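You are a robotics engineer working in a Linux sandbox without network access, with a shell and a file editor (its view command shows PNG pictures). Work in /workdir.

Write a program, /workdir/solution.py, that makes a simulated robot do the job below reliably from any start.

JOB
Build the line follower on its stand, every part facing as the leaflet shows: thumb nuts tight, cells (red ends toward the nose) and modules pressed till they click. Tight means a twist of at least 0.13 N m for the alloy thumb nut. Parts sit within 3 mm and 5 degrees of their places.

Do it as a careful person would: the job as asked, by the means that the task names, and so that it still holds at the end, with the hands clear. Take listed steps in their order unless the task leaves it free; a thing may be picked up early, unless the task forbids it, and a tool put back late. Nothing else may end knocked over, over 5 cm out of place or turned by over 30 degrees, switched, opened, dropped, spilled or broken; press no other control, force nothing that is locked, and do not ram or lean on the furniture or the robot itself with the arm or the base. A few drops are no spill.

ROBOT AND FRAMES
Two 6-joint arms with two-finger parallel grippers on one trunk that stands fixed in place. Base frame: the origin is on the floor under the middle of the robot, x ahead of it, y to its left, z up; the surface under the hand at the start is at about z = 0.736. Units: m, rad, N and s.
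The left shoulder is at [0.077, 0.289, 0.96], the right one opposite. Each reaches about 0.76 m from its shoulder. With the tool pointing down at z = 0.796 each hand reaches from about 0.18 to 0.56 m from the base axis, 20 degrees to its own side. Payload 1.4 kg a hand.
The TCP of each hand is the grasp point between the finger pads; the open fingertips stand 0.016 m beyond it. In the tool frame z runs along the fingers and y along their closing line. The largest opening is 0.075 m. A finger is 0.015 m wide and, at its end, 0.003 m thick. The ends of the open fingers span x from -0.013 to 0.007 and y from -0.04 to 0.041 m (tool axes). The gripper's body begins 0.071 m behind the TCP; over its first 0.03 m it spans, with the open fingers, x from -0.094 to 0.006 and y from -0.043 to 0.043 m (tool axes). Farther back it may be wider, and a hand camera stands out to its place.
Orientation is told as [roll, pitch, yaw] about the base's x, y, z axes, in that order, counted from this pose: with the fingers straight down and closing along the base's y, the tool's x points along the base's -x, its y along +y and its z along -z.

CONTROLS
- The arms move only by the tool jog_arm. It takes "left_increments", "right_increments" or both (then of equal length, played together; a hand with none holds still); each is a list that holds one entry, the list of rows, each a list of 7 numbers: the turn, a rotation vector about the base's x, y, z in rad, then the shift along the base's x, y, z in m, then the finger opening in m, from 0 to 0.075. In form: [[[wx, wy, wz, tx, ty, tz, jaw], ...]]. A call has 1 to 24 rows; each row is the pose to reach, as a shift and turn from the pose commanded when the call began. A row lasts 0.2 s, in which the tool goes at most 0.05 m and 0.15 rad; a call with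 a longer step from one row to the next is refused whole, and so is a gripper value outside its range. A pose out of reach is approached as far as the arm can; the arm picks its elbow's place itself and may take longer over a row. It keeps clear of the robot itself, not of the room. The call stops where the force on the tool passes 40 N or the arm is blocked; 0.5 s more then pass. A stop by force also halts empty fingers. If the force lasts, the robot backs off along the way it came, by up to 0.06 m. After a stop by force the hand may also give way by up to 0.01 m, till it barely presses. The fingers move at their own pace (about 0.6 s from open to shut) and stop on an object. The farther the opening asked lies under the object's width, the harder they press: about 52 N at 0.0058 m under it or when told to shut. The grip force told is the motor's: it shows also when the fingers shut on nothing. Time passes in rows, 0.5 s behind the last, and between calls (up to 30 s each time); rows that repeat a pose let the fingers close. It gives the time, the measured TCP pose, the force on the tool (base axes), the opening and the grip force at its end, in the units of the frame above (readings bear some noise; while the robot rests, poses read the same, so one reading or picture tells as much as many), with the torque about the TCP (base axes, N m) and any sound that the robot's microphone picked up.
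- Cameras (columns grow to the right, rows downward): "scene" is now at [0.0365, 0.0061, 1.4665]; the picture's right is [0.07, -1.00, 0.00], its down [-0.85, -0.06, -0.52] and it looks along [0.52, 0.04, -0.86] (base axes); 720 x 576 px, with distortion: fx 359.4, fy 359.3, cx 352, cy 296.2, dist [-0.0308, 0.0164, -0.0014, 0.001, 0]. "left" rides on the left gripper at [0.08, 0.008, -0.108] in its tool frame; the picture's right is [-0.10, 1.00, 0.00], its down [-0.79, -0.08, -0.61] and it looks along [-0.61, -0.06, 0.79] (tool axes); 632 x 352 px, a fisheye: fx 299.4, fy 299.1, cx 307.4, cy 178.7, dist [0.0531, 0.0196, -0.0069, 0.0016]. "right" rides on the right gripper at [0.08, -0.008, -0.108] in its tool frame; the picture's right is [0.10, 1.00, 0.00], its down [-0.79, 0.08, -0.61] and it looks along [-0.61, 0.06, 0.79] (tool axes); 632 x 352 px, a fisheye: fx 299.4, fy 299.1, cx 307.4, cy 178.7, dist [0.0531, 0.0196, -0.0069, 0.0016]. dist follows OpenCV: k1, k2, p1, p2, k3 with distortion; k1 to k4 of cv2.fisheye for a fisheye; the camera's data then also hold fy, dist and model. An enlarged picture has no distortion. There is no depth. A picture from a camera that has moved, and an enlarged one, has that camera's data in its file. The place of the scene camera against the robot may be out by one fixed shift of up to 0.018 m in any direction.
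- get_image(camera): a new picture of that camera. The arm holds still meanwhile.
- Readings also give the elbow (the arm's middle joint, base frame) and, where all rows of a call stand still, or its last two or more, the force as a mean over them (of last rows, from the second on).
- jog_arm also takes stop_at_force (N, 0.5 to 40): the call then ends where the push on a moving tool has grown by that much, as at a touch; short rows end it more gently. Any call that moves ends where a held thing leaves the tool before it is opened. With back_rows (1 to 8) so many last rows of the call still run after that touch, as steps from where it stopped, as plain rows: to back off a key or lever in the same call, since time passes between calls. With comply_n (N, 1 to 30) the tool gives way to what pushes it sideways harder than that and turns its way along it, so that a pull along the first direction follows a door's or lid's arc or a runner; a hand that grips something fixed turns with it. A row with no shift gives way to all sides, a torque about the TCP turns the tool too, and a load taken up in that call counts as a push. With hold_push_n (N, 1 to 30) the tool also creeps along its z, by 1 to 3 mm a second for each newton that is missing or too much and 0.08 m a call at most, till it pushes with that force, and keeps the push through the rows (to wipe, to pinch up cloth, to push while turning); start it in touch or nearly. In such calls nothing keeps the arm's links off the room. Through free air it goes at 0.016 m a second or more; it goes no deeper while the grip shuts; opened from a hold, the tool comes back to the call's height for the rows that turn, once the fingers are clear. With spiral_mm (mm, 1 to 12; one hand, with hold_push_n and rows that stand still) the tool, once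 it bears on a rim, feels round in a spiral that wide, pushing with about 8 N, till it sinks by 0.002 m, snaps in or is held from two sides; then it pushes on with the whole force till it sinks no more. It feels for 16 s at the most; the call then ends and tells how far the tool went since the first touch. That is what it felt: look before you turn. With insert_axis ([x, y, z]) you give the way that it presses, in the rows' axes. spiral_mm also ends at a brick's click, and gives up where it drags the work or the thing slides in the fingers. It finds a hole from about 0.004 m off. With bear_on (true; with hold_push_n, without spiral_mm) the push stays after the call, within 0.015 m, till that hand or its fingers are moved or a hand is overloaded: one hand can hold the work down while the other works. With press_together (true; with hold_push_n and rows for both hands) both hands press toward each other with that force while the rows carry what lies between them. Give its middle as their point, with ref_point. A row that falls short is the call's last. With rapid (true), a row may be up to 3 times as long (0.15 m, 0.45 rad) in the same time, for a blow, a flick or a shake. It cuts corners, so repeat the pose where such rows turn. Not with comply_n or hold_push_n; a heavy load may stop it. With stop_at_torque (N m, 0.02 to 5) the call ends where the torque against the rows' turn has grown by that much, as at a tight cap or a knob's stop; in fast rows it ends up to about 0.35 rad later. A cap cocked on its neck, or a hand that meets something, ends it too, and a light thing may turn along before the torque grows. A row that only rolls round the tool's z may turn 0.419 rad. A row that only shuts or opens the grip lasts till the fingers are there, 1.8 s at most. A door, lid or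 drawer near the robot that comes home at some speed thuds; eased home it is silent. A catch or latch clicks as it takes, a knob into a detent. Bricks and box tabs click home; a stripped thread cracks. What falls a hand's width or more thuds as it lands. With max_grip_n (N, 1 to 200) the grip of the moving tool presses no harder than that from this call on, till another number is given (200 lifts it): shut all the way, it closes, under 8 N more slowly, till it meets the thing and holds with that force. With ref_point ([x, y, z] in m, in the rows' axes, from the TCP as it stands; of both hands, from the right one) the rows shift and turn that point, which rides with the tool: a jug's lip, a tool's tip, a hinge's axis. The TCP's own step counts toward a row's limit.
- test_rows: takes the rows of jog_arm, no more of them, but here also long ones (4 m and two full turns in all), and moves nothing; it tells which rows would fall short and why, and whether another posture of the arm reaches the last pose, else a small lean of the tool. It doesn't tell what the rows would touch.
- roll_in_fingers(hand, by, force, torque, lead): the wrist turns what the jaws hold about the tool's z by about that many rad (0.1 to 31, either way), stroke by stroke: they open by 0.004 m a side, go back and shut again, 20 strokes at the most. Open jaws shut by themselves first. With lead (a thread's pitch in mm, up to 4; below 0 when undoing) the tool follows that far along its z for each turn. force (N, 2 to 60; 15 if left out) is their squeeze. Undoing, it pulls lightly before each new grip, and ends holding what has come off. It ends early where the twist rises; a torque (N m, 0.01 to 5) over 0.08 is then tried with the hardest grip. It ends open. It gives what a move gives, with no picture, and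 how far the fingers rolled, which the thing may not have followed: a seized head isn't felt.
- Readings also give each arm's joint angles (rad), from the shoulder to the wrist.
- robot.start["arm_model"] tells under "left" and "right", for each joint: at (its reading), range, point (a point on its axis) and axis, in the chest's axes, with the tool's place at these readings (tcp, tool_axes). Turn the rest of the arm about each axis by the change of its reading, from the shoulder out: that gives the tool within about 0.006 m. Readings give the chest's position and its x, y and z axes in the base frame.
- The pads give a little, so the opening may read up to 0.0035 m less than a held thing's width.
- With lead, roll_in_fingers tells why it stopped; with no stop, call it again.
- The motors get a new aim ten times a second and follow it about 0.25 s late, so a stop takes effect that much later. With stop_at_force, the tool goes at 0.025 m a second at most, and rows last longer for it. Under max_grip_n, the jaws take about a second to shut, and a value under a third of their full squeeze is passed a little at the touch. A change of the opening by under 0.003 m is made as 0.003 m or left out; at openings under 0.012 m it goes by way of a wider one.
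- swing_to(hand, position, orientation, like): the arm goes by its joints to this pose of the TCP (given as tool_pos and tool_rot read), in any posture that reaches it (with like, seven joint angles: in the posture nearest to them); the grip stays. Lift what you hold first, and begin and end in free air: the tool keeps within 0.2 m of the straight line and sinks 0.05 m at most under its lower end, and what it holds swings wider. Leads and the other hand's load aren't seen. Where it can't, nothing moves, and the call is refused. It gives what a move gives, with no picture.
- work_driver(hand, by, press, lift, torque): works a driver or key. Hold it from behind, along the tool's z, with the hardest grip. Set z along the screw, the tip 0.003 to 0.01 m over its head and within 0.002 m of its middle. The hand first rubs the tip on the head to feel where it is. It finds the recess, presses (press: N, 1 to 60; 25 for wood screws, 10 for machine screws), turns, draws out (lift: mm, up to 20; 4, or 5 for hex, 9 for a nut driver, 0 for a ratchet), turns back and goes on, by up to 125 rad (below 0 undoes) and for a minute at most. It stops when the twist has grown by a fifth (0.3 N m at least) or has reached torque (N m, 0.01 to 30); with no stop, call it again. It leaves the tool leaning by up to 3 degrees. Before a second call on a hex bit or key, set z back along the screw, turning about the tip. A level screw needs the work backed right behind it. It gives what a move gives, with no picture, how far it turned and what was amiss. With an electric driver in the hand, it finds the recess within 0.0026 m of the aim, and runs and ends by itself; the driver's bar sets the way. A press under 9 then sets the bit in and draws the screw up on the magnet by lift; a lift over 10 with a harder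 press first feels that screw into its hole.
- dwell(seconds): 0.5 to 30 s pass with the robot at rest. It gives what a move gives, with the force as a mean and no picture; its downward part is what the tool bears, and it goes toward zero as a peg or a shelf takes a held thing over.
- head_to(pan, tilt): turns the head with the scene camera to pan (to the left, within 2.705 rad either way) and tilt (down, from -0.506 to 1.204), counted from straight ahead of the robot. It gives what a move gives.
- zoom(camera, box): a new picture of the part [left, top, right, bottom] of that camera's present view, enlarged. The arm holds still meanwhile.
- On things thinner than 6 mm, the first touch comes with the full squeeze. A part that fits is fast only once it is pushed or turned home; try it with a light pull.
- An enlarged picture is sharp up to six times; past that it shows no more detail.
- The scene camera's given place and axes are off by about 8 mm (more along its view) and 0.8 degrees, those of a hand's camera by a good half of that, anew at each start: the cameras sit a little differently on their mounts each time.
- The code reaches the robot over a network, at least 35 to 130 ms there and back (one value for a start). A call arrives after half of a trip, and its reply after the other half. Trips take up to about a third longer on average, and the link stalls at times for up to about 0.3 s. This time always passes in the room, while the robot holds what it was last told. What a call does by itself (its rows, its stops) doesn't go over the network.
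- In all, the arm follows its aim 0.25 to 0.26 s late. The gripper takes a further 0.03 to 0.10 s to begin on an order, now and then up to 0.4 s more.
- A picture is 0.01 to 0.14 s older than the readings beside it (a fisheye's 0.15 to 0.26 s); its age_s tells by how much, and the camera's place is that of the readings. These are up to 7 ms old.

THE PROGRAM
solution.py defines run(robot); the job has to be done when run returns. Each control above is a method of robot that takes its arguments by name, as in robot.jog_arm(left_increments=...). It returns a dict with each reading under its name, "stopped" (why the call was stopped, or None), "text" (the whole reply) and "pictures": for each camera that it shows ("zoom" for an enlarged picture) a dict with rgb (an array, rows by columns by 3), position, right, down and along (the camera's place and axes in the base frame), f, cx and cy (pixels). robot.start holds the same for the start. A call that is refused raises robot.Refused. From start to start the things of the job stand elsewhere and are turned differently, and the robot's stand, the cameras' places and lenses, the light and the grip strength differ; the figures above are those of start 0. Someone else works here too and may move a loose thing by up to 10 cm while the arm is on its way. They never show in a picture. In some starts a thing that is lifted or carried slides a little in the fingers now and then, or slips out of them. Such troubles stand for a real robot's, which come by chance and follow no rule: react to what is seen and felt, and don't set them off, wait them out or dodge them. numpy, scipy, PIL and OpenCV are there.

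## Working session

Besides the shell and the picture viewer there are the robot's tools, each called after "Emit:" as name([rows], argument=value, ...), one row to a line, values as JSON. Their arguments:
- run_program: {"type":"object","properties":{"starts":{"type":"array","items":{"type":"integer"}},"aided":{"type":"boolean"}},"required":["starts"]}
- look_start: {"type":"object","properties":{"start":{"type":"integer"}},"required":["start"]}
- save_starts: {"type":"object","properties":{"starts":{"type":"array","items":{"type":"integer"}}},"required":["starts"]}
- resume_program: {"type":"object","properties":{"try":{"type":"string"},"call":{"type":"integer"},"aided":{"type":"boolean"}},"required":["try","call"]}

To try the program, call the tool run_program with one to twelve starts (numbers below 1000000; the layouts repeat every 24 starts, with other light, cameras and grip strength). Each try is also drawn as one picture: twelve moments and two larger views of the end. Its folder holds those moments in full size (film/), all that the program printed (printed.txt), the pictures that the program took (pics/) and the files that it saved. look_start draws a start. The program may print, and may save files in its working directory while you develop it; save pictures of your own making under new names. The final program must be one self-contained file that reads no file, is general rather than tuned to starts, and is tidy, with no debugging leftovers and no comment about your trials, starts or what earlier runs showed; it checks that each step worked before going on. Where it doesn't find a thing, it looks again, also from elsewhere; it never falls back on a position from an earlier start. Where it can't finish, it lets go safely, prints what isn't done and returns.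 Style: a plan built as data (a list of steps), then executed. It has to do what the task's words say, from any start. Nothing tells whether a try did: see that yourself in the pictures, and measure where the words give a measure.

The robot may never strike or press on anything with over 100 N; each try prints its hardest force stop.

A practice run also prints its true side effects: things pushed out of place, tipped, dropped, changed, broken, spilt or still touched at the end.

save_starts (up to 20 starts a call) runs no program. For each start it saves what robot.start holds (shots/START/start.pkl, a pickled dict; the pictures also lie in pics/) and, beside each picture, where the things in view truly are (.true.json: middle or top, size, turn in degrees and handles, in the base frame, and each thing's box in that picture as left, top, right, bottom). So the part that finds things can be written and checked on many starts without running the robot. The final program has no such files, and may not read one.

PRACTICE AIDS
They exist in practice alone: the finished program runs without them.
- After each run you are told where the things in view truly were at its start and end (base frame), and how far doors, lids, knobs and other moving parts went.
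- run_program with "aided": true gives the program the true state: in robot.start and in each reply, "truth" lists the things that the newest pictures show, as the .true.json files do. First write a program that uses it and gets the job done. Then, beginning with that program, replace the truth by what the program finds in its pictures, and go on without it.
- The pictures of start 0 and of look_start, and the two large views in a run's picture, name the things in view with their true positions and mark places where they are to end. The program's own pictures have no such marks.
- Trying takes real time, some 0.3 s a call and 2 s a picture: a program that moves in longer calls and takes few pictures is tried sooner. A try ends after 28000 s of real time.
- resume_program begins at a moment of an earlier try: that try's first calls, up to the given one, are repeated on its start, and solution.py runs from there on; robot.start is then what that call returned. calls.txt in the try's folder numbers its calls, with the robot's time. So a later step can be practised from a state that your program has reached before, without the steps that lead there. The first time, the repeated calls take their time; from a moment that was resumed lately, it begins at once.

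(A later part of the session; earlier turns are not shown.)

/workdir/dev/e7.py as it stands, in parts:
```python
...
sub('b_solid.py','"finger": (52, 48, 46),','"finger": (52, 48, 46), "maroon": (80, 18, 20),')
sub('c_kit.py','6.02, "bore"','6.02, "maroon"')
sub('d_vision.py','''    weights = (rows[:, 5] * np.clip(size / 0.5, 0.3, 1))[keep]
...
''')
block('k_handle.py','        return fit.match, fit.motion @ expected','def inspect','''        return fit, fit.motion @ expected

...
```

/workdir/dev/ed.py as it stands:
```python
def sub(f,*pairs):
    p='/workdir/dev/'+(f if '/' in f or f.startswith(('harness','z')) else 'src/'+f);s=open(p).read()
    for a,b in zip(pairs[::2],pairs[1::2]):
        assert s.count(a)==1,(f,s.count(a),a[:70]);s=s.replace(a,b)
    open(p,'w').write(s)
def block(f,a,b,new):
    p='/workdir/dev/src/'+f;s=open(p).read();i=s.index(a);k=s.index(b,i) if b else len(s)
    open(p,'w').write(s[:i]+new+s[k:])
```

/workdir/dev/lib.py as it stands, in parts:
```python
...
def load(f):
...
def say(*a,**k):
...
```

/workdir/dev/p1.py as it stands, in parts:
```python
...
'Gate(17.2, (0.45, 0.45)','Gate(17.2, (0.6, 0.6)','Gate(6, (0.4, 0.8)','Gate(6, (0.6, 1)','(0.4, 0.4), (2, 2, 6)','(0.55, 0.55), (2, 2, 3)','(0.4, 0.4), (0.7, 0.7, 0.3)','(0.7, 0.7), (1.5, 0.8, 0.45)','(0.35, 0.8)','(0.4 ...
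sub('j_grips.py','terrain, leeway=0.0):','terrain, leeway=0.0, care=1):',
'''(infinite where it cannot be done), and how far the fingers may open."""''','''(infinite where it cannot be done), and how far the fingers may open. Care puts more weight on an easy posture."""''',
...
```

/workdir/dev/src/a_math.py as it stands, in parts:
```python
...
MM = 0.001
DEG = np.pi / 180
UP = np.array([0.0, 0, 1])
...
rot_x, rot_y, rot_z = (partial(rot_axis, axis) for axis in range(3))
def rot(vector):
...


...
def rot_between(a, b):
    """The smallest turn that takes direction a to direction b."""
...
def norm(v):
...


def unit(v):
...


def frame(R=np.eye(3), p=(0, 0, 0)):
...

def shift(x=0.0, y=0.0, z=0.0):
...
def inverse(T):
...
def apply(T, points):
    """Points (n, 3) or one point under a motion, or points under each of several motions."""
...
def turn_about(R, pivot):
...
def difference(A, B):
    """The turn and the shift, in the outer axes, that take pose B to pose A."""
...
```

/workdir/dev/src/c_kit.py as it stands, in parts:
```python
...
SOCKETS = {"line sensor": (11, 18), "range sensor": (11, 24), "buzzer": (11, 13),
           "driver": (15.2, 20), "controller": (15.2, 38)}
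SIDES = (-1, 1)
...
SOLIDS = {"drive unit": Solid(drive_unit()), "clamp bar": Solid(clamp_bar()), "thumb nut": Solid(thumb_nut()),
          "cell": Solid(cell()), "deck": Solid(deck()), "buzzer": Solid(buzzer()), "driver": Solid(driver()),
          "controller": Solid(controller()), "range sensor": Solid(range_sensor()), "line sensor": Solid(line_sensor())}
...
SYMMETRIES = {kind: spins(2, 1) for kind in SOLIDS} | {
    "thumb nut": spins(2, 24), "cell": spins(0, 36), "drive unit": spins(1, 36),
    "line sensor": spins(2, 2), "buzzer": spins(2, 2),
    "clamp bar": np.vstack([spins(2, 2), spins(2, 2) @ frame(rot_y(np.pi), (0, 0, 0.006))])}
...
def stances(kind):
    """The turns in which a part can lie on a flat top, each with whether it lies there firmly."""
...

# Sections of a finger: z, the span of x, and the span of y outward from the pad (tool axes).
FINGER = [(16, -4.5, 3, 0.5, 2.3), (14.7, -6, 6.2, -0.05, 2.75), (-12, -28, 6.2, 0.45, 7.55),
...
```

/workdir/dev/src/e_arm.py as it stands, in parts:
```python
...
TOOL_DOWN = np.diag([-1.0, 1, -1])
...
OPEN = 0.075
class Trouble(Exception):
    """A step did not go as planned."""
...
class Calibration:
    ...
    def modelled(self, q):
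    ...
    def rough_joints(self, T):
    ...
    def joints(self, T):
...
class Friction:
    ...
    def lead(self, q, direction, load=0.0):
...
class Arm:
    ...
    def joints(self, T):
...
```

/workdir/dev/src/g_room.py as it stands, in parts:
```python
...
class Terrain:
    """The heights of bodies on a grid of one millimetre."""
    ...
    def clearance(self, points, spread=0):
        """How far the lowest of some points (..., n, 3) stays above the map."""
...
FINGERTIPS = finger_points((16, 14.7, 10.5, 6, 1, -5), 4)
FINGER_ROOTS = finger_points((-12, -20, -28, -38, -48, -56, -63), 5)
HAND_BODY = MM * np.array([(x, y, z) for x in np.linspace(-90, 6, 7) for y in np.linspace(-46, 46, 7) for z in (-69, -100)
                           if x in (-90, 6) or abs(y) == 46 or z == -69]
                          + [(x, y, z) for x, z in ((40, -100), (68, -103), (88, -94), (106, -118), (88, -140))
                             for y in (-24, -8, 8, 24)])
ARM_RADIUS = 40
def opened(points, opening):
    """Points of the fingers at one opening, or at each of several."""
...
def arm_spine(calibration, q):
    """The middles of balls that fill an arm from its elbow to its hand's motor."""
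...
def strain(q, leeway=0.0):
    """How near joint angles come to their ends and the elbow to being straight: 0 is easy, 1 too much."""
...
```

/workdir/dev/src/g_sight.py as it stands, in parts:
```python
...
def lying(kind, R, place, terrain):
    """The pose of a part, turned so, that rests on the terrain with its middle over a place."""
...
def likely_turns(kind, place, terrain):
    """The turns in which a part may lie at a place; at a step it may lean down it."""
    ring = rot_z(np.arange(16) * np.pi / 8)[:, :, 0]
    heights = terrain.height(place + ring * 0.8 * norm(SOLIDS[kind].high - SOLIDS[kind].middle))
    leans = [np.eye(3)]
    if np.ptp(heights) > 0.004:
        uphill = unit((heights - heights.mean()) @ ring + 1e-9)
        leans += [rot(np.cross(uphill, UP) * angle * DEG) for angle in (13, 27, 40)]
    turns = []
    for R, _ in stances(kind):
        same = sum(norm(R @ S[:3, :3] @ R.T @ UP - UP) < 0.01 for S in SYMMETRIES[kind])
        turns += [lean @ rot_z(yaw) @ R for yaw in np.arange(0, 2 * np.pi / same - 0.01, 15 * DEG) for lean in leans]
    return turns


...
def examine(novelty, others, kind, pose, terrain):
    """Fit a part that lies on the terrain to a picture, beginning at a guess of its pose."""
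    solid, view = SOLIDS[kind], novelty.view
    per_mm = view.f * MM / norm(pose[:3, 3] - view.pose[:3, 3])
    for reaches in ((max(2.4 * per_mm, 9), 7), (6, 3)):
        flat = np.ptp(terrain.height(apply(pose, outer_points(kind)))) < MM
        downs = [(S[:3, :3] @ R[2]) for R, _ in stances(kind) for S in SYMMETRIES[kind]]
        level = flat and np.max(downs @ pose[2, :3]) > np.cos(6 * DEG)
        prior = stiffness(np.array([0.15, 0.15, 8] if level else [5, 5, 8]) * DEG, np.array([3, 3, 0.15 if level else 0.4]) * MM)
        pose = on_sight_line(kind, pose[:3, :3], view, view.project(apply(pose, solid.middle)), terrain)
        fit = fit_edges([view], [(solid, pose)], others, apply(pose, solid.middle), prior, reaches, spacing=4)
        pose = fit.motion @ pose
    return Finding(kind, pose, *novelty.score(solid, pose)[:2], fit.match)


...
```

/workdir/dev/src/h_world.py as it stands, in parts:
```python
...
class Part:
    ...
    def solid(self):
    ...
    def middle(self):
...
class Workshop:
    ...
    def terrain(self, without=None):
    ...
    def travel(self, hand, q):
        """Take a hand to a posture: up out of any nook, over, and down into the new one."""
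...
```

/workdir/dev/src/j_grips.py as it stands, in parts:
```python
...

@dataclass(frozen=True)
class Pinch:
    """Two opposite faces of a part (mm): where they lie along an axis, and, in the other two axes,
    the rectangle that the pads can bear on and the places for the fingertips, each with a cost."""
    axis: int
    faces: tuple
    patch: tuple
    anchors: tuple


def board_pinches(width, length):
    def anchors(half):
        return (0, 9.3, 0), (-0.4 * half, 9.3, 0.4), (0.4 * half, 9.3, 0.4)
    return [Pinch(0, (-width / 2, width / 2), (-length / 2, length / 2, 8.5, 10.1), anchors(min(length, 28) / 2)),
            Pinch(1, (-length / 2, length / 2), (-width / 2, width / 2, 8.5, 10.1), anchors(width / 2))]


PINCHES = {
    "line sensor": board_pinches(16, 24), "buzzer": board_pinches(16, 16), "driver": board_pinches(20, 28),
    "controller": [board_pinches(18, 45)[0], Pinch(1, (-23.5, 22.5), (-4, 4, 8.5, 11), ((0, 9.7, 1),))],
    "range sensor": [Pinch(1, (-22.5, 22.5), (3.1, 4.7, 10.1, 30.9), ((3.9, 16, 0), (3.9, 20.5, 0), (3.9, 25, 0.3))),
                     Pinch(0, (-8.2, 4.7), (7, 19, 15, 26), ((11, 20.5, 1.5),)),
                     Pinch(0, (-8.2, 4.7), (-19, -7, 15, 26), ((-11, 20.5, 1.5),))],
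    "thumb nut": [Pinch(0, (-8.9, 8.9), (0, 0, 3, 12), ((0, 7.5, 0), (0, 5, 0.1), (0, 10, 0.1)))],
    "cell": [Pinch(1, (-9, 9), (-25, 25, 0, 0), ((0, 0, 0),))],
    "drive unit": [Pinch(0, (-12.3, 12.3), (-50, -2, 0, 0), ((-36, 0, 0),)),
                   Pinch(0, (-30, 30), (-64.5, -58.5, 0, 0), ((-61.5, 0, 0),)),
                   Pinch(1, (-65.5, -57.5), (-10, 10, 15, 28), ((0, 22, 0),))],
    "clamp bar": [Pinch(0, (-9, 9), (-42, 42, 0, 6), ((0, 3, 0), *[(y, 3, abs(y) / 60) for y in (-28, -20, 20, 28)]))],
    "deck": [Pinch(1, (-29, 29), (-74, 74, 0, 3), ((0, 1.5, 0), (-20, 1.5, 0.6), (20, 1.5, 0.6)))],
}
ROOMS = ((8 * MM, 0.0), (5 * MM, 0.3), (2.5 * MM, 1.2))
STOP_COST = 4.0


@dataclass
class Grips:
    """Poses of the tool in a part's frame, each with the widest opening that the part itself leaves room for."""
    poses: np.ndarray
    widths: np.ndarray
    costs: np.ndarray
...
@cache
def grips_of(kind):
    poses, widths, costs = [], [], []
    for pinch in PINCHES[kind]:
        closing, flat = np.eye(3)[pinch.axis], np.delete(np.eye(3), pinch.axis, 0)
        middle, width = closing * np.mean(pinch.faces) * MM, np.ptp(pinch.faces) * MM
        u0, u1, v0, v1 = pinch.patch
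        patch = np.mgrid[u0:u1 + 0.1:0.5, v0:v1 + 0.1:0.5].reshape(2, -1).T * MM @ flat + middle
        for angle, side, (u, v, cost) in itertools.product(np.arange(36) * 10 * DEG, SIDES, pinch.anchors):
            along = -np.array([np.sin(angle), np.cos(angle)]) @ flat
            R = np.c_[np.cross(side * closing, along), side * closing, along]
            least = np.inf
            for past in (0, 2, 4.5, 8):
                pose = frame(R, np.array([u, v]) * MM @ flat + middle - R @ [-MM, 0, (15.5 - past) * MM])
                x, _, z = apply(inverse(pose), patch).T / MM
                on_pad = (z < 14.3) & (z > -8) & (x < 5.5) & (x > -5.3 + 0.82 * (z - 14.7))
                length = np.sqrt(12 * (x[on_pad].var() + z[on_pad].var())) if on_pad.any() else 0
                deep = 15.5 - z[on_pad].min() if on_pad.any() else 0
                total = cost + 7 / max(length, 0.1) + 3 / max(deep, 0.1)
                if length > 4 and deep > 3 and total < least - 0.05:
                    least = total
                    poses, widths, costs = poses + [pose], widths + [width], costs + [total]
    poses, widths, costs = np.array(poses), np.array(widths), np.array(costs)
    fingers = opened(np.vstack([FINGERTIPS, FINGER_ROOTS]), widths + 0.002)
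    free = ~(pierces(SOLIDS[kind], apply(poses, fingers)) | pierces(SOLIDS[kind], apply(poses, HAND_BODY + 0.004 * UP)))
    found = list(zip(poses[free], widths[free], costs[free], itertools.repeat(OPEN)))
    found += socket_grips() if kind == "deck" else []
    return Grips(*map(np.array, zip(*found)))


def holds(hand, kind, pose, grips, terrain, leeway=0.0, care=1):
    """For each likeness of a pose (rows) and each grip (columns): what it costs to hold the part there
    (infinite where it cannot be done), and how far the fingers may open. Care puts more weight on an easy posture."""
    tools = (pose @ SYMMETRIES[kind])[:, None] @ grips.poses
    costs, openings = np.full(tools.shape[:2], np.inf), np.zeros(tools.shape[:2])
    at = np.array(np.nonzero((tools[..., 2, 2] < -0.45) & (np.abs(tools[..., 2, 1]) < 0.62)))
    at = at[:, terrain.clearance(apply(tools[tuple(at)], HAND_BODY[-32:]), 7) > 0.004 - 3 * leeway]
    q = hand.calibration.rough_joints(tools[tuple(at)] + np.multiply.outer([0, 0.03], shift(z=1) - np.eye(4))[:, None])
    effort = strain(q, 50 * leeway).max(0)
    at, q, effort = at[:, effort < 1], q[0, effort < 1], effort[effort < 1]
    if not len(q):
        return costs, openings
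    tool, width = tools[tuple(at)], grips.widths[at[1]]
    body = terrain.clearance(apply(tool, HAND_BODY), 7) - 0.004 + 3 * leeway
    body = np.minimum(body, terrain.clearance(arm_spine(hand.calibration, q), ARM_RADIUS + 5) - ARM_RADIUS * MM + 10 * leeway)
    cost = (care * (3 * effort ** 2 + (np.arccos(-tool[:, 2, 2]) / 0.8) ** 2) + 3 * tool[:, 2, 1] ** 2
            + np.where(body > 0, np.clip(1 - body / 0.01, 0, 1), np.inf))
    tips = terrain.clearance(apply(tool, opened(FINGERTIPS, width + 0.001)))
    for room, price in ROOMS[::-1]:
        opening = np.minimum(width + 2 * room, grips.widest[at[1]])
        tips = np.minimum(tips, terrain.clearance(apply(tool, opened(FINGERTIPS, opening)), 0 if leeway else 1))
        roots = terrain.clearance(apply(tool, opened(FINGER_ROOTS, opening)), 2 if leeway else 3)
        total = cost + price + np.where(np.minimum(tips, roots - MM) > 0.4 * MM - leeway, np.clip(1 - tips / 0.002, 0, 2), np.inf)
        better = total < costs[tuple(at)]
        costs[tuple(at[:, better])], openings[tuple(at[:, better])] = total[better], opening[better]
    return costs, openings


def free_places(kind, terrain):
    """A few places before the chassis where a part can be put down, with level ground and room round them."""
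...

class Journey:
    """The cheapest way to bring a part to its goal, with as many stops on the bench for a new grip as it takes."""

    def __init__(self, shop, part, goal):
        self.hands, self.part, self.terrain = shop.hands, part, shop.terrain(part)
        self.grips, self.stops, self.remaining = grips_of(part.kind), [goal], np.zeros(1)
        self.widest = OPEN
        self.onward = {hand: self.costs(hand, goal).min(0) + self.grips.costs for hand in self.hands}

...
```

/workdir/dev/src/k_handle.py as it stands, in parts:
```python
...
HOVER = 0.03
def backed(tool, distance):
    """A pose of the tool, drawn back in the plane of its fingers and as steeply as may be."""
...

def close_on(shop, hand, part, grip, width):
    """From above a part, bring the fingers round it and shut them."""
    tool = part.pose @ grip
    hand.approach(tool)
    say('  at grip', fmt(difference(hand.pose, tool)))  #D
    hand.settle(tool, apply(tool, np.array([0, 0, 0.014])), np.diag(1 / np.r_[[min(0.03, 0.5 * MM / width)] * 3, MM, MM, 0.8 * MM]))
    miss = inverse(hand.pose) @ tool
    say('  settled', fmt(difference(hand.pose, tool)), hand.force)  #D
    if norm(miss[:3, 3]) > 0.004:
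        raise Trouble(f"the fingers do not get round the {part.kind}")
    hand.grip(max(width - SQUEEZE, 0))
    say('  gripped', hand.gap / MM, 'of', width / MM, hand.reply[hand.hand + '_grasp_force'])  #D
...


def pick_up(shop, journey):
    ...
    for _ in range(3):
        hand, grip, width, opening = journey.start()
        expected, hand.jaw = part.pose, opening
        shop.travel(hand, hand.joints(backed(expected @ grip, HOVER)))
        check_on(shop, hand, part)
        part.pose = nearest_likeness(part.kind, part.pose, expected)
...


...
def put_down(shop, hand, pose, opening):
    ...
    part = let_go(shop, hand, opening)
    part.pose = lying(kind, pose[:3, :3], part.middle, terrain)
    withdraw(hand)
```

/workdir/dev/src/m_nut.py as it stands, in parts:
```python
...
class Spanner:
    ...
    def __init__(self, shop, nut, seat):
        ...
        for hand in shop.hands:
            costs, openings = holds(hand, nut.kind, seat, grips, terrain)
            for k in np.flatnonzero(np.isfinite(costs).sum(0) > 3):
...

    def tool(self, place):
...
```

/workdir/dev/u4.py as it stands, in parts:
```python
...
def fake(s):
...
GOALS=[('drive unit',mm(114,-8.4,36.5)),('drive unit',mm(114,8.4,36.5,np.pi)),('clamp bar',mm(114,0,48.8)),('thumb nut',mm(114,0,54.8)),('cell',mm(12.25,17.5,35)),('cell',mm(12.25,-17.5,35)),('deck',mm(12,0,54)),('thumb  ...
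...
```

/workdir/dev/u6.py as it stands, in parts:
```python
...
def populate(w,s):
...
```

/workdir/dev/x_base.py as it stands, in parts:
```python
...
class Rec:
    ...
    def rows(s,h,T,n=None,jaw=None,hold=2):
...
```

```bash
cd /workdir/dev; cat > e1.py <<'EOF'
from ed import *
sub('j_grips.py',
'''    "controller": [board_pinches(18, 45)[0], Pinch(1, (-23.5, 22.5), (-4, 4, 8.5, 11), ((0, 9.7, 1),))],''',
'''    "controller": [board_pinches(18, 45)[0], Pinch(1, (-23.5, 22.5), (-4, 4, 8.5, 11), ((0, 9.7, 1), (0, 12, 1)))],''',
'''                     Pinch(0, (-8.2, 4.7), (-19, -7, 15, 26), ((-11, 20.5, 1.5),))],''',
'''                     Pinch(0, (-8.2, 4.7), (-19, -7, 15, 26), ((-11, 20.5, 1.5),)),
                     Pinch(2, (0, 30.9), (3.5, 5.5, -12, 12), ((4.4, 0, 2),))],''',
'''STOP_COST = 4.0
''','''TIPPINGS = ((0, 0.0), (12 * DEG, 1.5), (35 * DEG, 50.0))
SKEWS = np.array([0, -8, 8, -16, 16, -24, 24]) * DEG
STOP_COST = 4.0
''',
'def grips_of(kind):','def grips_of(kind, spacing=10):',
'np.arange(36) * 10 * DEG, SIDES','np.arange(0, 360, spacing) * DEG, SIDES',
'''def holds(hand, kind, pose, grips, terrain, leeway=0.0, care=1):
    """For each likeness of a pose (rows) and each grip (columns): what it costs to hold the part there
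    (infinite where it cannot be done), and how far the fingers may open. Care puts more weight on an easy posture."""
    tools = (pose @ SYMMETRIES[kind])[:, None] @ grips.poses
''','''def tools_at(kind, pose, grips, tipping=0.0):
    """The tool's pose for each likeness of a part's pose (rows) and each grip (columns).

    A tool that would lean far can lean less by tipping the part onto an edge, from where it settles by itself.
    """
    tools = (pose @ SYMMETRIES[kind])[:, None] @ grips.poses
    if not tipping:
        return tools
    tipped = tools @ frame(rot_y(-np.sign(tools[..., 2, 0]) * tipping))
    outline = apply(inverse(grips.poses), SOLIDS[kind].corners)
    tipped[..., :2, 3] += np.einsum("lgab,gb->lga", (tools - tipped)[..., :2, :3], outline.mean(1))
    tipped[..., 2, 3] += np.subtract(*(np.einsum("lgb,gnb->lgn", T[..., 2, :3], outline).min(2) for T in (tools, tipped)))
    return np.where(tools[..., 2:3, 2:3] > -np.cos(38 * DEG), tipped, np.eye(4))


def holds(hand, tools, grips, terrain, leeway=0.0, care=1):
    """What it costs to hold a part with each of these tool poses (infinite where it cannot be done),
    and how far the fingers may open there. Care puts more weight on an easy posture."""
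''')
block('j_grips.py','class Journey:',None,'''@dataclass
class Start:
    """How a part is taken up; the shutting fingers turn it on the spot by the skew."""
    cost: float
    hand: Hand
    grip: np.ndarray
    width: float
    opening: float
    widest: float
    skew: float


class Journey:
    """The cheapest way to bring a part to its goal, with as many stops on the bench for a new grip as it takes."""

    def __init__(self, shop, part, goal):
        self.hands, self.part, self.terrain = shop.hands, part, shop.terrain(part)
        self.grips, self.stops, self.remaining = grips_of(part.kind), [goal], np.zeros(1)
        self.charted, self.widest = False, OPEN
        self.onward = {hand: self.costs(hand, goal) + self.grips.costs for hand in self.hands}

    def costs(self, hand, pose, tipping=0.0):
        tools = tools_at(self.part.kind, pose, self.grips, tipping)
        return holds(hand, tools, self.grips, self.terrain, 0, self.care(pose))[0].min(0)

    def care(self, pose):
        """An upright hand on a bent arm is steadiest, which counts at the goal, and most where a part is to be pressed."""
        return 1 if pose is not self.stops[0] else 7 if self.part.kind in SOCKETS else 3 if self.part.kind == "cell" else 1.5

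    def chart(self):
        """Work out what the rest of the journey costs from each way of lying at each free place."""
        kind, self.charted = self.part.kind, True
        for place in free_places(kind, self.terrain):
            for R, firm in stances(kind):
                self.stops += [lying(kind, turn, place, self.terrain) for turn in headings(kind, R, 30 * DEG) if firm]
        tipping, price = TIPPINGS[1]
        leaving, arriving = {}, {}
        for hand in self.hands:
            leaving[hand], tipped = (np.array([self.costs(hand, stop, angle) for stop in self.stops]) for angle in (0, tipping))
            arriving[hand] = np.vstack([leaving[hand][:1], np.minimum(leaving[hand], tipped + price)[1:]])
        self.remaining = np.r_[0, np.full(len(self.stops) - 1, np.inf)]
        for _ in range(5):
            self.remaining[1:] = STOP_COST + np.min([(leaving[hand] + self.onward[hand]).min(1) for hand in self.hands], 0)[1:]
            self.onward = {hand: (arriving[hand] + self.remaining[:, None]).min(0) + self.grips.costs for hand in self.hands}
        self.remaining = np.minimum(self.remaining, 10 * STOP_COST)

    def cheapest(self, grips, onward, skew=0.0):
        """The best start with some grips, given what each hand's way onward costs with each of them."""
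        kind, starts = self.part.kind, []
        tools = tools_at(kind, turn_about(rot_z(skew), self.part.middle) @ self.part.pose, grips)
        for hand in self.hands:
            costs, openings = holds(hand, tools, grips, self.terrain)
            costs += onward[hand] + np.where(openings - grips.widths > 0.03 * abs(skew), abs(skew) / 0.15, np.inf)
            at = likeness, k = np.unravel_index(np.argmin(costs), costs.shape)
            starts.append(Start(costs[at], hand, SYMMETRIES[kind][likeness] @ grips.poses[k], grips.widths[k],
                                openings[at], grips.widest[k], skew))
        return min(starts, key=lambda start: start.cost)

    def best_start(self):
        return self.cheapest(self.grips, self.onward)

    def any_start(self, spacing=10, skews=(0,)):
        """The easiest way to take the part up, wherever it may lead."""
        grips = grips_of(self.part.kind, spacing)
        return min((self.cheapest(grips, dict.fromkeys(self.hands, grips.costs), skew) for skew in skews), key=lambda start: start.cost)

    def start(self):
        if self.best_start().cost > STOP_COST + 3 and not self.charted:
            self.chart()
        start = self.best_start()
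        if not np.isfinite(start.cost):
            start = self.any_start(2.5, SKEWS)
        if not np.isfinite(start.cost):
            raise Trouble(f"there is no way to grip the {self.part.kind}")
        self.widest = start.widest
        say('start', self.part.kind, start.cost, start.hand.hand, 'width', start.width / MM, start.opening / MM, 'skew', start.skew / DEG, 'along', (self.part.pose @ start.grip)[:3, 2], 'tip', apply(start.grip, np.array([0, 0, .016])) / MM, len(self.stops))  #D
        return start

    def next_stop(self, hand, aside=False):
        """Where the hand takes the part as it holds it now: the pose, whether it is the goal, and how far to open."""
        if aside and not self.charted:
            self.chart()
        grip, best = Grips(*(np.array([value]) for value in (inverse(hand.hold), hand.width, 0, self.widest))), (np.inf,)
        for (tipping, price), k in itertools.product(TIPPINGS, np.argsort(self.remaining)):
            if self.remaining[k] + price < best[0] and (k or not (aside or tipping)):
                tools = tools_at(self.part.kind, self.stops[k], grip, tipping)
                costs, openings = holds(hand, tools, grip, self.terrain, 1.5 * MM, self.care(self.stops[k]))
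                cost, at = costs.min() + price + self.remaining[k], (np.argmin(costs), 0)
                best = (cost, tools[at] @ hand.hold, k == 0, openings[at]) if cost < best[0] else best
        if len(best) == 1 and not self.charted:
            self.chart()
            return self.next_stop(hand)
        if len(best) == 1:
            raise Trouble(f"there is no place to put the {self.part.kind} down")
        say('stop', best[0], best[2], apply(best[1], self.part.solid.middle) / MM, 'tilt', np.degrees(np.arccos(np.clip(best[1][2, 2], -1, 1))), 'along', (best[1] @ inverse(hand.hold))[:3, 2], best[3] / MM)  #D
        return best[1:]
''')
sub('c_kit.py','''# Sections of a finger''','''def headings(kind, R, spacing):
    """A stance turned about the vertical in even steps, as far as that makes a difference."""
    same = sum(norm(R @ S[:3, :3] @ R.T @ UP - UP) < 0.01 for S in SYMMETRIES[kind])
    return rot_z(np.arange(0, 2 * np.pi / same - 0.01, spacing)) @ R


def settled(kind, R):
    """The turn that a part takes on when it is left to itself on a flat top."""
    ups = np.array([S[:3, :3] @ stance[2] for stance, _ in stances(kind) for S in SYMMETRIES[kind]])
    return rot_between(R @ ups[np.argmax(ups @ R[2])], UP) @ R


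# Sections of a finger''')
sub('g_sight.py','''    turns = []
    for R, _ in stances(kind):
        same = sum(norm(R @ S[:3, :3] @ R.T @ UP - UP) < 0.01 for S in SYMMETRIES[kind])
        turns += [lean @ rot_z(yaw) @ R for yaw in np.arange(0, 2 * np.pi / same - 0.01, 15 * DEG) for lean in leans]
    return turns
''','''    return [lean @ turn for R, _ in stances(kind) for turn in headings(kind, R, 15 * DEG) for lean in leans]
''','''        downs = [(S[:3, :3] @ R[2]) for R, _ in stances(kind) for S in SYMMETRIES[kind]]
        level = flat and np.max(downs @ pose[2, :3]) > np.cos(6 * DEG)
''','''        level = flat and settled(kind, pose[:3, :3])[2] @ pose[2, :3] > np.cos(6 * DEG)
''')
sub('m_nut.py','holds(hand, nut.kind, seat, grips, terrain)','holds(hand, tools_at(nut.kind, seat, grips), grips, terrain)')
sub('k_handle.py','''        hand, grip, width, opening = journey.start()
        expected, hand.jaw = part.pose, opening
        shop.travel(hand, hand.joints(backed(expected @ grip, HOVER)))
''','''        start, expected = journey.start(), part.pose
        hand, skew = start.hand, inverse(expected) @ turn_about(rot_z(start.skew), part.middle) @ expected
        grip, hand.jaw = skew @ start.grip, start.opening
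        shop.travel(hand, hand.joints(backed(expected @ grip, HOVER)))
''','''            close_on(shop, hand, part, grip, width)
''','''            part.pose = part.pose @ skew
            close_on(shop, hand, part, start.grip, start.width)
''','lying(kind, pose[:3, :3], part.middle, terrain)','lying(kind, settled(kind, pose[:3, :3]), part.middle, terrain)')
EOF
python e1.py; cat > u9.py <<'EOF'
from u6 import *
def why(w,part,g):
    o=[part.kind,np.round(part.middle/MM),'tilt %.0f'%np.degrees(np.arccos(np.clip(part.pose[2,2],-1,1))),'x',np.round(part.pose[:2,0],1),'z',np.round(part.pose[:2,2],1)]
    for h in w.hands:
        v=(part.middle-h.calibration.foot[:3,3])[:2];o+=[h.hand[0],'r%.2f'%norm(v),np.round(unit(v),1)]
    o+=['near',[(p.kind[:4],np.round((p.middle-part.middle)[:2]/MM)) for p in w.parts if p is not part and norm(p.middle-part.middle)<.07]]
    print('   ',*o)
def simulate(w,part,g,aside=False):
    J=Journey(w,part,g);o=''
    for n in range(6):
        try:
            s=J.start();H=s.hand;aw=not np.isfinite(J.best_start().cost)
            H.hold,H.width=inverse(s.grip),s.width
            pose,last,_=J.next_stop(H,aside)
        except Trouble as e: why(w,part,g);return o+'!!'
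        R=settled(part.kind,pose[:3,:3])
        o+=('%.0f'%s.cost if n==0 else '')+(f'*{s.skew/DEG:.0f}' if aw else '')+H.hand[0].upper()+('/' if not last and R[2]@pose[2,:3]<.99 else '')
        part.pose=lying(part.kind,R,apply(pose,part.solid.middle),J.terrain)
        if last or aside: break
    return o
if __name__=='__main__':
  for s in map(int,sys.argv[1:]):
    w=fake(s);populate(w,s);o=[];t0=time.time()
    for part in w.parts[4:]:
        if part.middle[1]<0: continue
        last=max(i for i,(k,g) in enumerate(GOALS) if k==part.kind);J=Journey(w,part,GOALS[last][1])
        now=J.any_start().cost;J.terrain=Terrain([(SOLIDS[k],g) for k,g in GOALS[:last]],J.terrain)
        if not J.any_start().cost<now+1: o.append('['+part.kind[:3]+simulate(w,part,GOALS[last][1],True)+']')
    for k,g in GOALS:
        ps=[p for p in w.parts if p.kind==k and not p.fitted]
        if not ps: w.parts.append(Part(k,g,True));o.append('-');continue
        part=min(ps,key=lambda p:Journey(w,p,g).best_start().cost)
        tilt=np.degrees(np.arccos(np.clip(part.pose[2,2],-1,1)));r=simulate(w,part,g)
        o.append(k[:3]+(f'({tilt:.0f})' if tilt>5 and k!='cell' else '')+r);part.pose=g;part.fitted=True
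    print(s,*o,'%.0fs'%(time.time()-t0),flush=True)
EOF
cat build.py | head -30; head -12 lib.py
export OMP_NUM_THREADS=1; (python u9.py $(seq 0 11) > o1.txt 2>&1 &) ; python u9.py $(seq 12 23) > o2.txt 2>&1; sleep 10; cat o1.txt o2.txt
```

```text
import sys,glob,base64,zlib,os,re
s='\n\n'.join(open(f).read().rstrip()+'\n' for f in sorted(glob.glob('/workdir/dev/src/*.py')))
args=sys.argv[1:]
if args:
    s=s.replace('\ndef run(robot):','\ndef real_run(robot):')
    s+=open('/workdir/dev/harness.py').read();first=0;blob=None
    for a in args:
        if a.endswith('.pkl'):
            first=int(re.search(r'cp_(\d+)_',a).group(1));blob=base64.b64encode(zlib.compress(open(a,'rb').read())).decode();print('resume',a.split('/')[-2],first)
        else: s+='\n'+open('/workdir/dev/'+a).read()
    s+=f'\nFIRST_CALL={first}\nBLOB={blob!r}\n'
if not args: s=''.join(l for l in s.splitlines(True) if not l.rstrip().endswith('#D'))
open('/workdir/solution.py','w').write(s);compile(s,'solution.py','exec')
import glob,json,pickle,time,sys,os
for _f in sorted(glob.glob('/workdir/dev/src/*.py')): exec(compile(open(_f).read(),_f,'exec'))
from mont import mont
np.set_printoptions(precision=3,suppress=True,linewidth=200)
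def load(f):
    p=json.load(open(f+'.json'));p['rgb']=cv2.imread(f+'.png')[:,:,::-1].copy();return p
def campose(p):
    U,_,V=np.linalg.svd(np.c_[p['right'],p['down'],p['along']]);return frame(U@V,p['position'])
def overlay(view,bodies,others=(),scale=2,crop=None,gain=None,spacing=3,col=(0,255,0)):
    line=outline(view,list(bodies),list(others),spacing)
    gain=gain or 130/view.level
    im=cv2.resize(np.clip(view.rgb[:,:,::-1]*gain,0,255).astype('u1'),None,fx=scale,fy=scale,interpolation=cv2.INTER_CUBIC)
0 [lin5L] dri1L dri2L cla3L thu2R cel2L cel9LL dec5R thu1L thu3R buz6RL dri10RL con3L ran(90)8RL lin1L lin6RL 32s
1 dri1R dri2R cla7LR thu1R cel1R cel2R dec1R thu1R thu1R buz4R dri7RR con2R ran(90)15RL/R lin3R lin1R 15s
2 dri1R dri2R cla7LR thu1R cel1R cel2R dec1R thu1R thu2R buz1R dri1R con2R ran(90)8RR lin2R lin3R 10s
    cell [-134.  111.    9.] tilt 0 x [ 0.4 -0.9] z [0. 0.] l r0.70 [0.3 0.9] r r0.67 [-0.6  0.8] near []
    cell [-134.  111.    9.] tilt 0 x [ 0.4 -0.9] z [0. 0.] l r0.70 [0.3 0.9] r r0.67 [-0.6  0.8] near []
3 [cel!!] dri2R dri8LR cla8LR thu1R cel7LR cel!! dec3R thu2R thu1R buz3R dri2R con2R ran(90)16R/R lin7R lin11RL 36s
4 dri1L dri5L cla3L thu3R cel1L cel1L dec5R thu5R thu(180)16R/L buz7RL dri8R con9R ran(90)9R/L lin1L lin1L 25s
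5 [lin3*8R] dri1L dri5L cla3L thu2R cel4L cel4L dec5R thu4R thu3R buz(104)18RR/L dri7R con5R ran(90)8RL lin1L lin6RL 26s
6 [thu4R] dri1L dri9LR cla3L thu3R cel2L cel2L dec5R thu1L thu3L buz8RL dri8RL con7R ran(90)12RRL lin3L lin4L 38s
7 [lin10R] dri1L dri3L cla3L thu3R cel1L cel1L dec5R thu(90)11RL thu(180)16R/R buz7RL dri7RL con10RL ran(90)18RRL lin1L lin1L 34s
8 [con8*-24R] dri1L dri5L cla3L thu3L cel1L cel6LL dec5R thu1L thu2L buz(180)19LL/L dri(158)16RRL con(177)2*0L*0L*0L*0L*0L*0L ran(90)11R/L lin5L lin9RL 31s
9 [lin7R] dri2L dri7LR cla6L thu1R cel4L cel4L dec4R thu2L thu1R buz7R dri3R con3R ran(99)13R/L lin3L lin7R 29s
10 [lin8R] dri1L dri6L cla6L thu1R cel2L cel2L dec4R thu1L thu1R buz13R dri3R con4R ran(90)13RRL lin1L lin5R 17s
11 [lin9R] dri3L dri8LR cla4L thu2R cel5L cel3L dec3R thu3L thu2R buz9R dri7R con8R ran(90)15R/L lin6L lin8RL 39s
12 dri0L dri2L cla2L thu1L cel1L cel2L dec6R thu2L thu3R buz6RL dri6RL con7RL ran(90)7RL lin2L lin8RL 27s
13 dri4L dri8LR cla8LR thu1R cel1R cel6L dec1R thu3R thu1R buz4R dri3R con(177)3*0R*0R*0R*0R*0R*0R ran(90)15R/R lin11R lin(82)16RL 37s
14 dri2L dri6LR cla5L thu1R cel3L cel3L dec1R thu2R thu3R buz3R dri3R con2R ran(99)20RL/L lin7R lin7RL 31s
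    driver [446.  73.  -3.] tilt 0 x [0. 1.] z [0. 0.] l r0.83 [0.8 0.6] r r0.64 [0.1 1. ] near []
    buzzer [301. 150.   9.] tilt 0 x [0.9 0.5] z [0. 0.] l r0.78 [0.6 0.8] r r0.72 [-0.1  1. ] near []
    buzzer [301. 150.   9.] tilt 0 x [0.9 0.5] z [0. 0.] l r0.78 [0.6 0.8] r r0.72 [-0.1  1. ] near []
    driver [446.  73.  -3.] tilt 0 x [0. 1.] z [0. 0.] l r0.83 [0.8 0.6] r r0.64 [0.1 1. ] near []
15 [dri!!] [buz!!] dri1L dri5L cla2L thu3L cel1L cel1L dec13RL thu4L thu(90)11RL buz!! dri!! con9RL ran(99)9L/L lin6L lin6RL 41s
16 [lin8R] dri2L dri7LR cla3L thu1R cel3L cel3L dec2R thu3L thu1R buz6R dri4R con3R ran(90)14R/L lin4L lin(180)18RRL 29s
/workdir/dev/src/j_grips.py:126: RuntimeWarning: invalid value encountered in arccos
  cost = (care * (3 * effort ** 2 + (np.arccos(-tool[:, 2, 2]) / 0.8) ** 2) + 3 * tool[:, 2, 1] ** 2
17 [thu4*0R] dri2R dri6LR cla7LR thu1R cel4R cel6R dec1R thu2R thu1R buz(104)18RR/R dri2R con3R ran(90)14R/R lin7R lin5R 39s
18 [lin6L] dri1L dri2L cla2L thu2L cel1L cel4L dec12RL thu2L thu4R buz6RL dri9RL con7RL ran(90)7LL lin1L lin7RL 27s
19 [lin8R] [thu3L] [ran3*-8R] dri0L dri2L cla2L thu1L cel1L cel1L dec6R thu1L thu4R buz5L dri6RL con7R ran(90)7LL lin1L lin(180)17L/L 33s
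20 [thu6*8R] dri1L dri3L cla3L thu3R cel1L cel6LL dec5R thu3L thu4R buz8RL dri7RL con8RL ran(90)8RL lin7L lin(180)18RRL 38s
21 dri0L dri2L cla2L thu2L cel2L cel3L dec8R thu2L thu4R buz1L dri7RL con10RL ran(90)7RL lin2L lin(180)18RRL 20s
22 [thu4*-8R] dri1L dri8LR cla4L thu2R cel3L cel2L dec4R thu2L thu5R buz7R dri5R con(177)3*0R*0R*0R*0R*0R*0R ran(90)13RRL lin7RL lin7R 40s
23 dri1L dri5L cla2L thu2R cel1L cel8LL dec3R thu4R thu2R buz8R dri7RL con8RL ran(99)16RL/L lin1L lin4L 21s
```

```bash
cd /workdir/dev; cat > e1.py <<'EOF'
from ed import *
block('j_grips.py','PINCHES = {','    "range sensor": [','''PINCHES = {
    "line sensor": board_pinches(16, 24),
    "buzzer": [*board_pinches(16, 16), *[Pinch(axis, (-6, 6), (0, 0, 10.1, 18.1), ((0, 13, 8),)) for axis in (0, 1)]],
    "driver": [*board_pinches(20, 28), Pinch(1, (5.6, 12.6), (-8, 8, 10.1, 18), ((0, 13, 8),))],
    "controller": [board_pinches(18, 45)[0], Pinch(1, (-23.5, 22.5), (-4, 4, 8.5, 11), ((0, 9.7, 1),)),
                   *[Pinch(1, (-19, 19), (x - 1.25, x + 1.25, 0, 8.5), ((x, 4, 1),)) for x in (-7.6, 7.6)]],
''')
sub('j_grips.py','(-25, 25, 0, 0), ((0, 0, 0),))]','(-30, 30, 0, 0), ((0, 0, 0), (-16, 0, 8), (16, 0, 8)))]',
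'np.array([0, -8, 8, -16, 16, -24, 24]) * DEG','np.arange(-40, 41, 8) * DEG','np.arccos(-tool[:, 2, 2])','np.arccos(np.minimum(-tool[:, 2, 2], 1))')
EOF
python e1.py; export OMP_NUM_THREADS=1; (python u9.py 3 8 > o1.txt 2>&1 &) ; python u9.py 13 15 22 > o2.txt 2>&1; cat o1.txt o2.txt
```

```text
3 [cel13*-8R] dri2R dri8LR cla8LR thu1R cel1R cel6LR dec3R thu2R thu1R buz3R dri2R con2R ran(90)16R/R lin7R lin11RL 46s
8 dri1L dri5L cla3L thu3L cel1L cel6LL dec5R thu1L thu2L buz(180)19LL/L dri(158)16RLL con(177)24R/RL ran(90)11R/L lin5L lin9RL 31s
13 dri4L dri8LR cla8LR thu1R cel1R cel6L dec1R thu3R thu1R buz4R dri3R con(177)22R/RR ran(90)15R/R lin11R lin(82)16RL 34s
    driver [446.  73.  -3.] tilt 0 x [0. 1.] z [0. 0.] l r0.83 [0.8 0.6] r r0.64 [0.1 1. ] near []
    buzzer [301. 150.   9.] tilt 0 x [0.9 0.5] z [0. 0.] l r0.78 [0.6 0.8] r r0.72 [-0.1  1. ] near []
    buzzer [301. 150.   9.] tilt 0 x [0.9 0.5] z [0. 0.] l r0.78 [0.6 0.8] r r0.72 [-0.1  1. ] near []
    driver [446.  73.  -3.] tilt 0 x [0. 1.] z [0. 0.] l r0.83 [0.8 0.6] r r0.64 [0.1 1. ] near []
15 [dri!!] [buz!!] dri1L dri5L cla2L thu3L cel1L cel1L dec13RL thu4L thu(90)11RL buz!! dri!! con9RL ran(99)9L/L lin6L lin6RL 41s
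22 [thu4*-8R] dri1L dri8LR cla4L thu2R cel3L cel2L dec4R thu2L thu5R buz7R dri5R con(177)23R/RR ran(90)13RRL lin7RL lin7R 35s
```

```bash
cd /workdir/dev; cat > w2.py <<'EOF'
from u9 import *
w=fake(15);populate(w,15);H=w.hands[1]
print(H.calibration.foot[:3,3]/MM)
b=[p for p in w.parts if p.kind=='buzzer'][0];print(b.middle/MM, np.degrees(np.arctan2(b.pose[1,0],b.pose[0,0])))
T=Terrain([],w.ground)
v=(b.middle-H.calibration.foot[:3,3]);az=np.arctan2(v[1],v[0]);print(norm(v[:2]),az/DEG)
for roll in (0,20,40,50,60,75,90,110):
  o=[]
  for lean in (48,51,54,57,60,63,66):
    R=rot_z(az)@rot_y(-lean*DEG)@TOOL_DOWN@rot_z(roll*DEG)
    tool=frame(R,np.r_[b.middle[:2],0.015]-R@[0,0,0.014])
    q=H.calibration.rough_joints(tool);short=norm(H.calibration.modelled(q)[:3,3]-tool[:3,3])
    o.append('%d:%.2f/%.0f/%.0f'%(lean,q[2],short/MM,T.clearance(apply(tool,HAND_BODY))/MM))
  print(roll,*o)
d=[p for p in w.parts if p.kind=='driver'][0];print(d.middle/MM,d.pose)
EOF
python w2.py; python - <<'EOF'
import pickle
s=pickle.load(open('/workdir/shots/15/start.pkl','rb'))
print([j['range'] for j in s['arm_model']['right']['joints']] if 'joints' in s['arm_model']['right'] else s['arm_model']['right'])
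EOF
```

```text
[ 380.9381 -563.1859  210.5   ]
[300.5921 149.8593   9.1   ] 30.574790070583852
0.7175576631881232 96.42897300706734
0 48:-1.33/22/22 51:-1.33/11/15 54:-1.33/2/7 57:-0.99/0/-2 60:-0.83/0/-11 63:-0.72/0/-20 66:-0.64/0/-28
20 48:-1.33/20/20 51:-1.33/10/12 54:-1.33/0/5 57:-0.96/0/-4 60:-0.82/0/-12 63:-0.71/0/-21 66:-0.63/0/-30
40 48:-1.33/16/26 51:-1.33/6/19 54:-1.10/0/11 57:-0.90/0/4 60:-0.77/0/-3 63:-0.68/0/-11 66:-0.62/0/-20
50 48:-1.33/12/32 51:-1.33/3/25 54:-1.02/0/18 57:-0.86/0/11 60:-0.75/0/4 63:-0.66/0/-3 66:-0.60/0/-10
60 48:-1.33/8/39 51:-1.21/0/33 54:-0.95/0/26 57:-0.81/0/19 60:-0.72/0/13 63:-0.64/0/6 66:-0.59/0/-0
75 48:-1.33/2/35 51:-1.00/0/31 54:-0.85/0/27 57:-0.75/0/22 60:-0.67/0/17 63:-0.61/0/12 66:-0.56/0/7
90 48:-1.04/0/36 51:-0.88/0/31 54:-0.76/0/27 57:-0.68/0/22 60:-0.62/0/17 63:-0.57/0/12 66:-0.54/0/7
110 48:-0.85/0/16 51:-0.74/0/10 54:-0.67/0/4 57:-0.61/0/-2 60:-0.56/0/-8 63:-0.53/0/-13 66:-0.50/0/-19
[446.3491  73.4728  -3.    ] [[ 0.0423 -0.9991  0.      0.4463]
 [ 0.9991  0.0423  0.      0.0735]
 [ 0.      0.      1.     -0.012 ]
 [ 0.      0.      0.      1.    ]]
{'at': [-0.39392, 0.11764, 0.0, 1.61007, 1.42175, 1.5797, -0.38485], 'range': [[-2.58309, 3.01942], [-1.53589, 2.05949], [0.0, 0.0], [0.03491, 3.05433], [-1.53589, 1.53589], [0.03491, 3.10669], [-2.05949, 2.05949]], 'point': [[0.06, -0.3, -0.0409], [0.0785, -0.3077, 0.0], [0.0785, -0.3077, 0.0], [0.1071, -0.3195, 0.2622], [0.3392, -0.416, 0.2831], [0.3751, -0.431, 0.2088], [0.3383, -0.416, 0.1738]], 'axis': [[0.0, 0.0, 1.0], [0.3838, 0.9234, 0.0], [0.0, 0.0, 0.0], [0.3838, 0.9234, 0.0], [0.3838, 0.9234, 0.0], [-0.9234, 0.3838, 0.008], [-0.0109, -0.0052, -0.9999]], 'slides': [False, False, False, False, False, False, False], 'tcp': [0.2928, -0.4163, 0.0433], 'tool_axes': [[-0.9999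, 0.0091, 0.0108], [0.009, 0.9999, -0.0053], [-0.0109, -0.0052, -0.9999]]}
```

```bash
cd /workdir/dev; cat > e1.py <<'EOF'
from ed import *
sub('j_grips.py','''    the rectangle that the pads can bear on and the places for the fingertips, each with a cost."""''',
'''    the rectangle that the pads can bear on and the places for the fingertips, each with a cost.
    For a pinch across two edges, these axes are slanted by so many degrees about x and y."""''',
'''    anchors: tuple
''','''    anchors: tuple
    slant: tuple = (0, 0)
''',
'''*[Pinch(axis, (-6, 6), (0, 0, 10.1, 18.1), ((0, 13, 8),)) for axis in (0, 1)]],''',
'''*[Pinch(axis, (-1.9 * side, 15.1 * side), (-4, 4, 11.5, 11.5), ((0, 11.5, 8),), np.multiply(slant, side))
                                         for axis, slant in enumerate([(0, -34), (34, 0)]) for side in SIDES]],''',
'((0, 13, 8),))],','((0, 15, 8),))],',
'''        closing, flat = np.eye(3)[pinch.axis], np.delete(np.eye(3), pinch.axis, 0)
''','''        axes = rot(np.radians([*pinch.slant, 0])).T
        closing, flat = axes[pinch.axis], np.delete(axes, pinch.axis, 0)
''')
EOF
python e1.py; export OMP_NUM_THREADS=1; (python u9.py 5 > o1.txt 2>&1 &) ; python u9.py 15 > o2.txt 2>&1; cat o1.txt o2.txt
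```

```text
5 [lin3*8R] dri1L dri5L cla3L thu2R cel4L cel4L dec5R thu4R thu3R buz(104)18RR/L dri7R con5R ran(90)8RL lin1L lin6RL 28s
    driver [446.  73.  -3.] tilt 0 x [0. 1.] z [0. 0.] l r0.83 [0.8 0.6] r r0.64 [0.1 1. ] near []
    buzzer [301. 150.   9.] tilt 0 x [0.9 0.5] z [0. 0.] l r0.78 [0.6 0.8] r r0.72 [-0.1  1. ] near []
    buzzer [301. 150.   9.] tilt 0 x [0.9 0.5] z [0. 0.] l r0.78 [0.6 0.8] r r0.72 [-0.1  1. ] near []
    driver [446.  73.  -3.] tilt 0 x [0. 1.] z [0. 0.] l r0.83 [0.8 0.6] r r0.64 [0.1 1. ] near []
15 [dri!!] [buz!!] dri1L dri5L cla2L thu3L cel1L cel1L dec13RL thu4L thu(90)11RL buz!! dri!! con9RL ran(99)9L/L lin6L lin6RL 43s
```

```bash
cd /workdir/dev; cat > w3.py <<'EOF'
from u9 import *
def diag(w,part,H,n=6):
    kind=part.kind;G=grips_of(kind,2.5);T=w.terrain(part);rows=[]
    for sk in SKEWS:
        tools=tools_at(kind,turn_about(rot_z(sk),part.middle)@part.pose,G);W=np.broadcast_to(G.widths,tools.shape[:2]).ravel();tools=tools.reshape(-1,4,4)
        ok=(tools[:,2,2]<-.45)&(abs(tools[:,2,1])<.62);tools,W=tools[ok],W[ok]
        q=H.calibration.rough_joints(tools);e=np.maximum(strain(q),strain(H.calibration.rough_joints(shift(z=.03)@tools)));ok=e<1
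        if not ok.any(): continue
        tools,W,q,e=tools[ok],W[ok],q[ok],e[ok]
        body=T.clearance(apply(tools,HAND_BODY),7)-.004;arm=T.clearance(arm_spine(H.calibration,q),ARM_RADIUS+5)-ARM_RADIUS*MM
        tips=np.minimum(T.clearance(apply(tools,opened(FINGERTIPS,W+.001))),T.clearance(apply(tools,opened(FINGERTIPS,W+.005)),1));roots=T.clearance(apply(tools,opened(FINGER_ROOTS,W+.005)),3)
        for k in range(len(W)): rows.append((min(body[k],arm[k],tips[k],roots[k])/MM,sk/DEG,W[k]/MM,np.degrees(np.arccos(-tools[k,2,2])),tools[k,2,1],e[k],body[k]/MM,arm[k]/MM,tips[k]/MM,roots[k]/MM))
    print(kind,len(rows),'min skew width lean roll effort body arm tips roots');print(np.round(np.array(sorted(rows)[::-1][:n]),1))
if __name__=='__main__':
    w=fake(15);populate(w,15)
    for k in('buzzer','driver'): diag(w,[p for p in w.parts if p.kind==k][0],w.hands[1])
    print(np.unique(np.round(grips_of('buzzer',2.5).widths/MM,1),return_counts=True))
EOF
python w3.py
```

```text
buzzer 264 min skew width lean roll effort body arm tips roots
[[ 0.5 40.  17.  55.9  0.6  0.9  1.6 59.6  0.5  6.2]
 [ 0.5 40.  17.  55.9  0.6  0.9  1.6 59.6  0.5  6.2]
 [ 0.5 32.  17.  55.9  0.6  0.7  1.6 59.6  0.5  6.2]
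 [ 0.5 32.  17.  55.9  0.6  0.7  1.6 59.6  0.5  6.2]
 [-3.4 40.  17.  57.8  0.6  0.6 -3.4 56.7  0.3  4.6]
 [-3.4 32.  17.  57.8  0.6  0.5 -3.4 56.7  0.3  4.6]]
driver 1473 min skew width lean roll effort body arm tips roots
[[ 3.4 40.   7.  47.5  0.   0.6 19.4 92.3  3.4 28.3]
 [ 3.4 40.   7.  45.   0.   0.9 25.5 95.6  3.4 29.4]
 [ 1.5 32.   7.  42.5  0.   0.6 31.6 98.7  1.5 30. ]
 [-0.2 32.   7.  45.   0.   0.3 25.5 95.6 -0.2 29.4]
 [-0.2 40.  28.  52.5  0.   0.2  1.4 79.2 -0.2 20.3]
 [-0.3 32.   7.  47.5  0.   0.  19.4 92.3 -0.3 28.3]]
(array([16., 17.]), array([6312,  572]))
```

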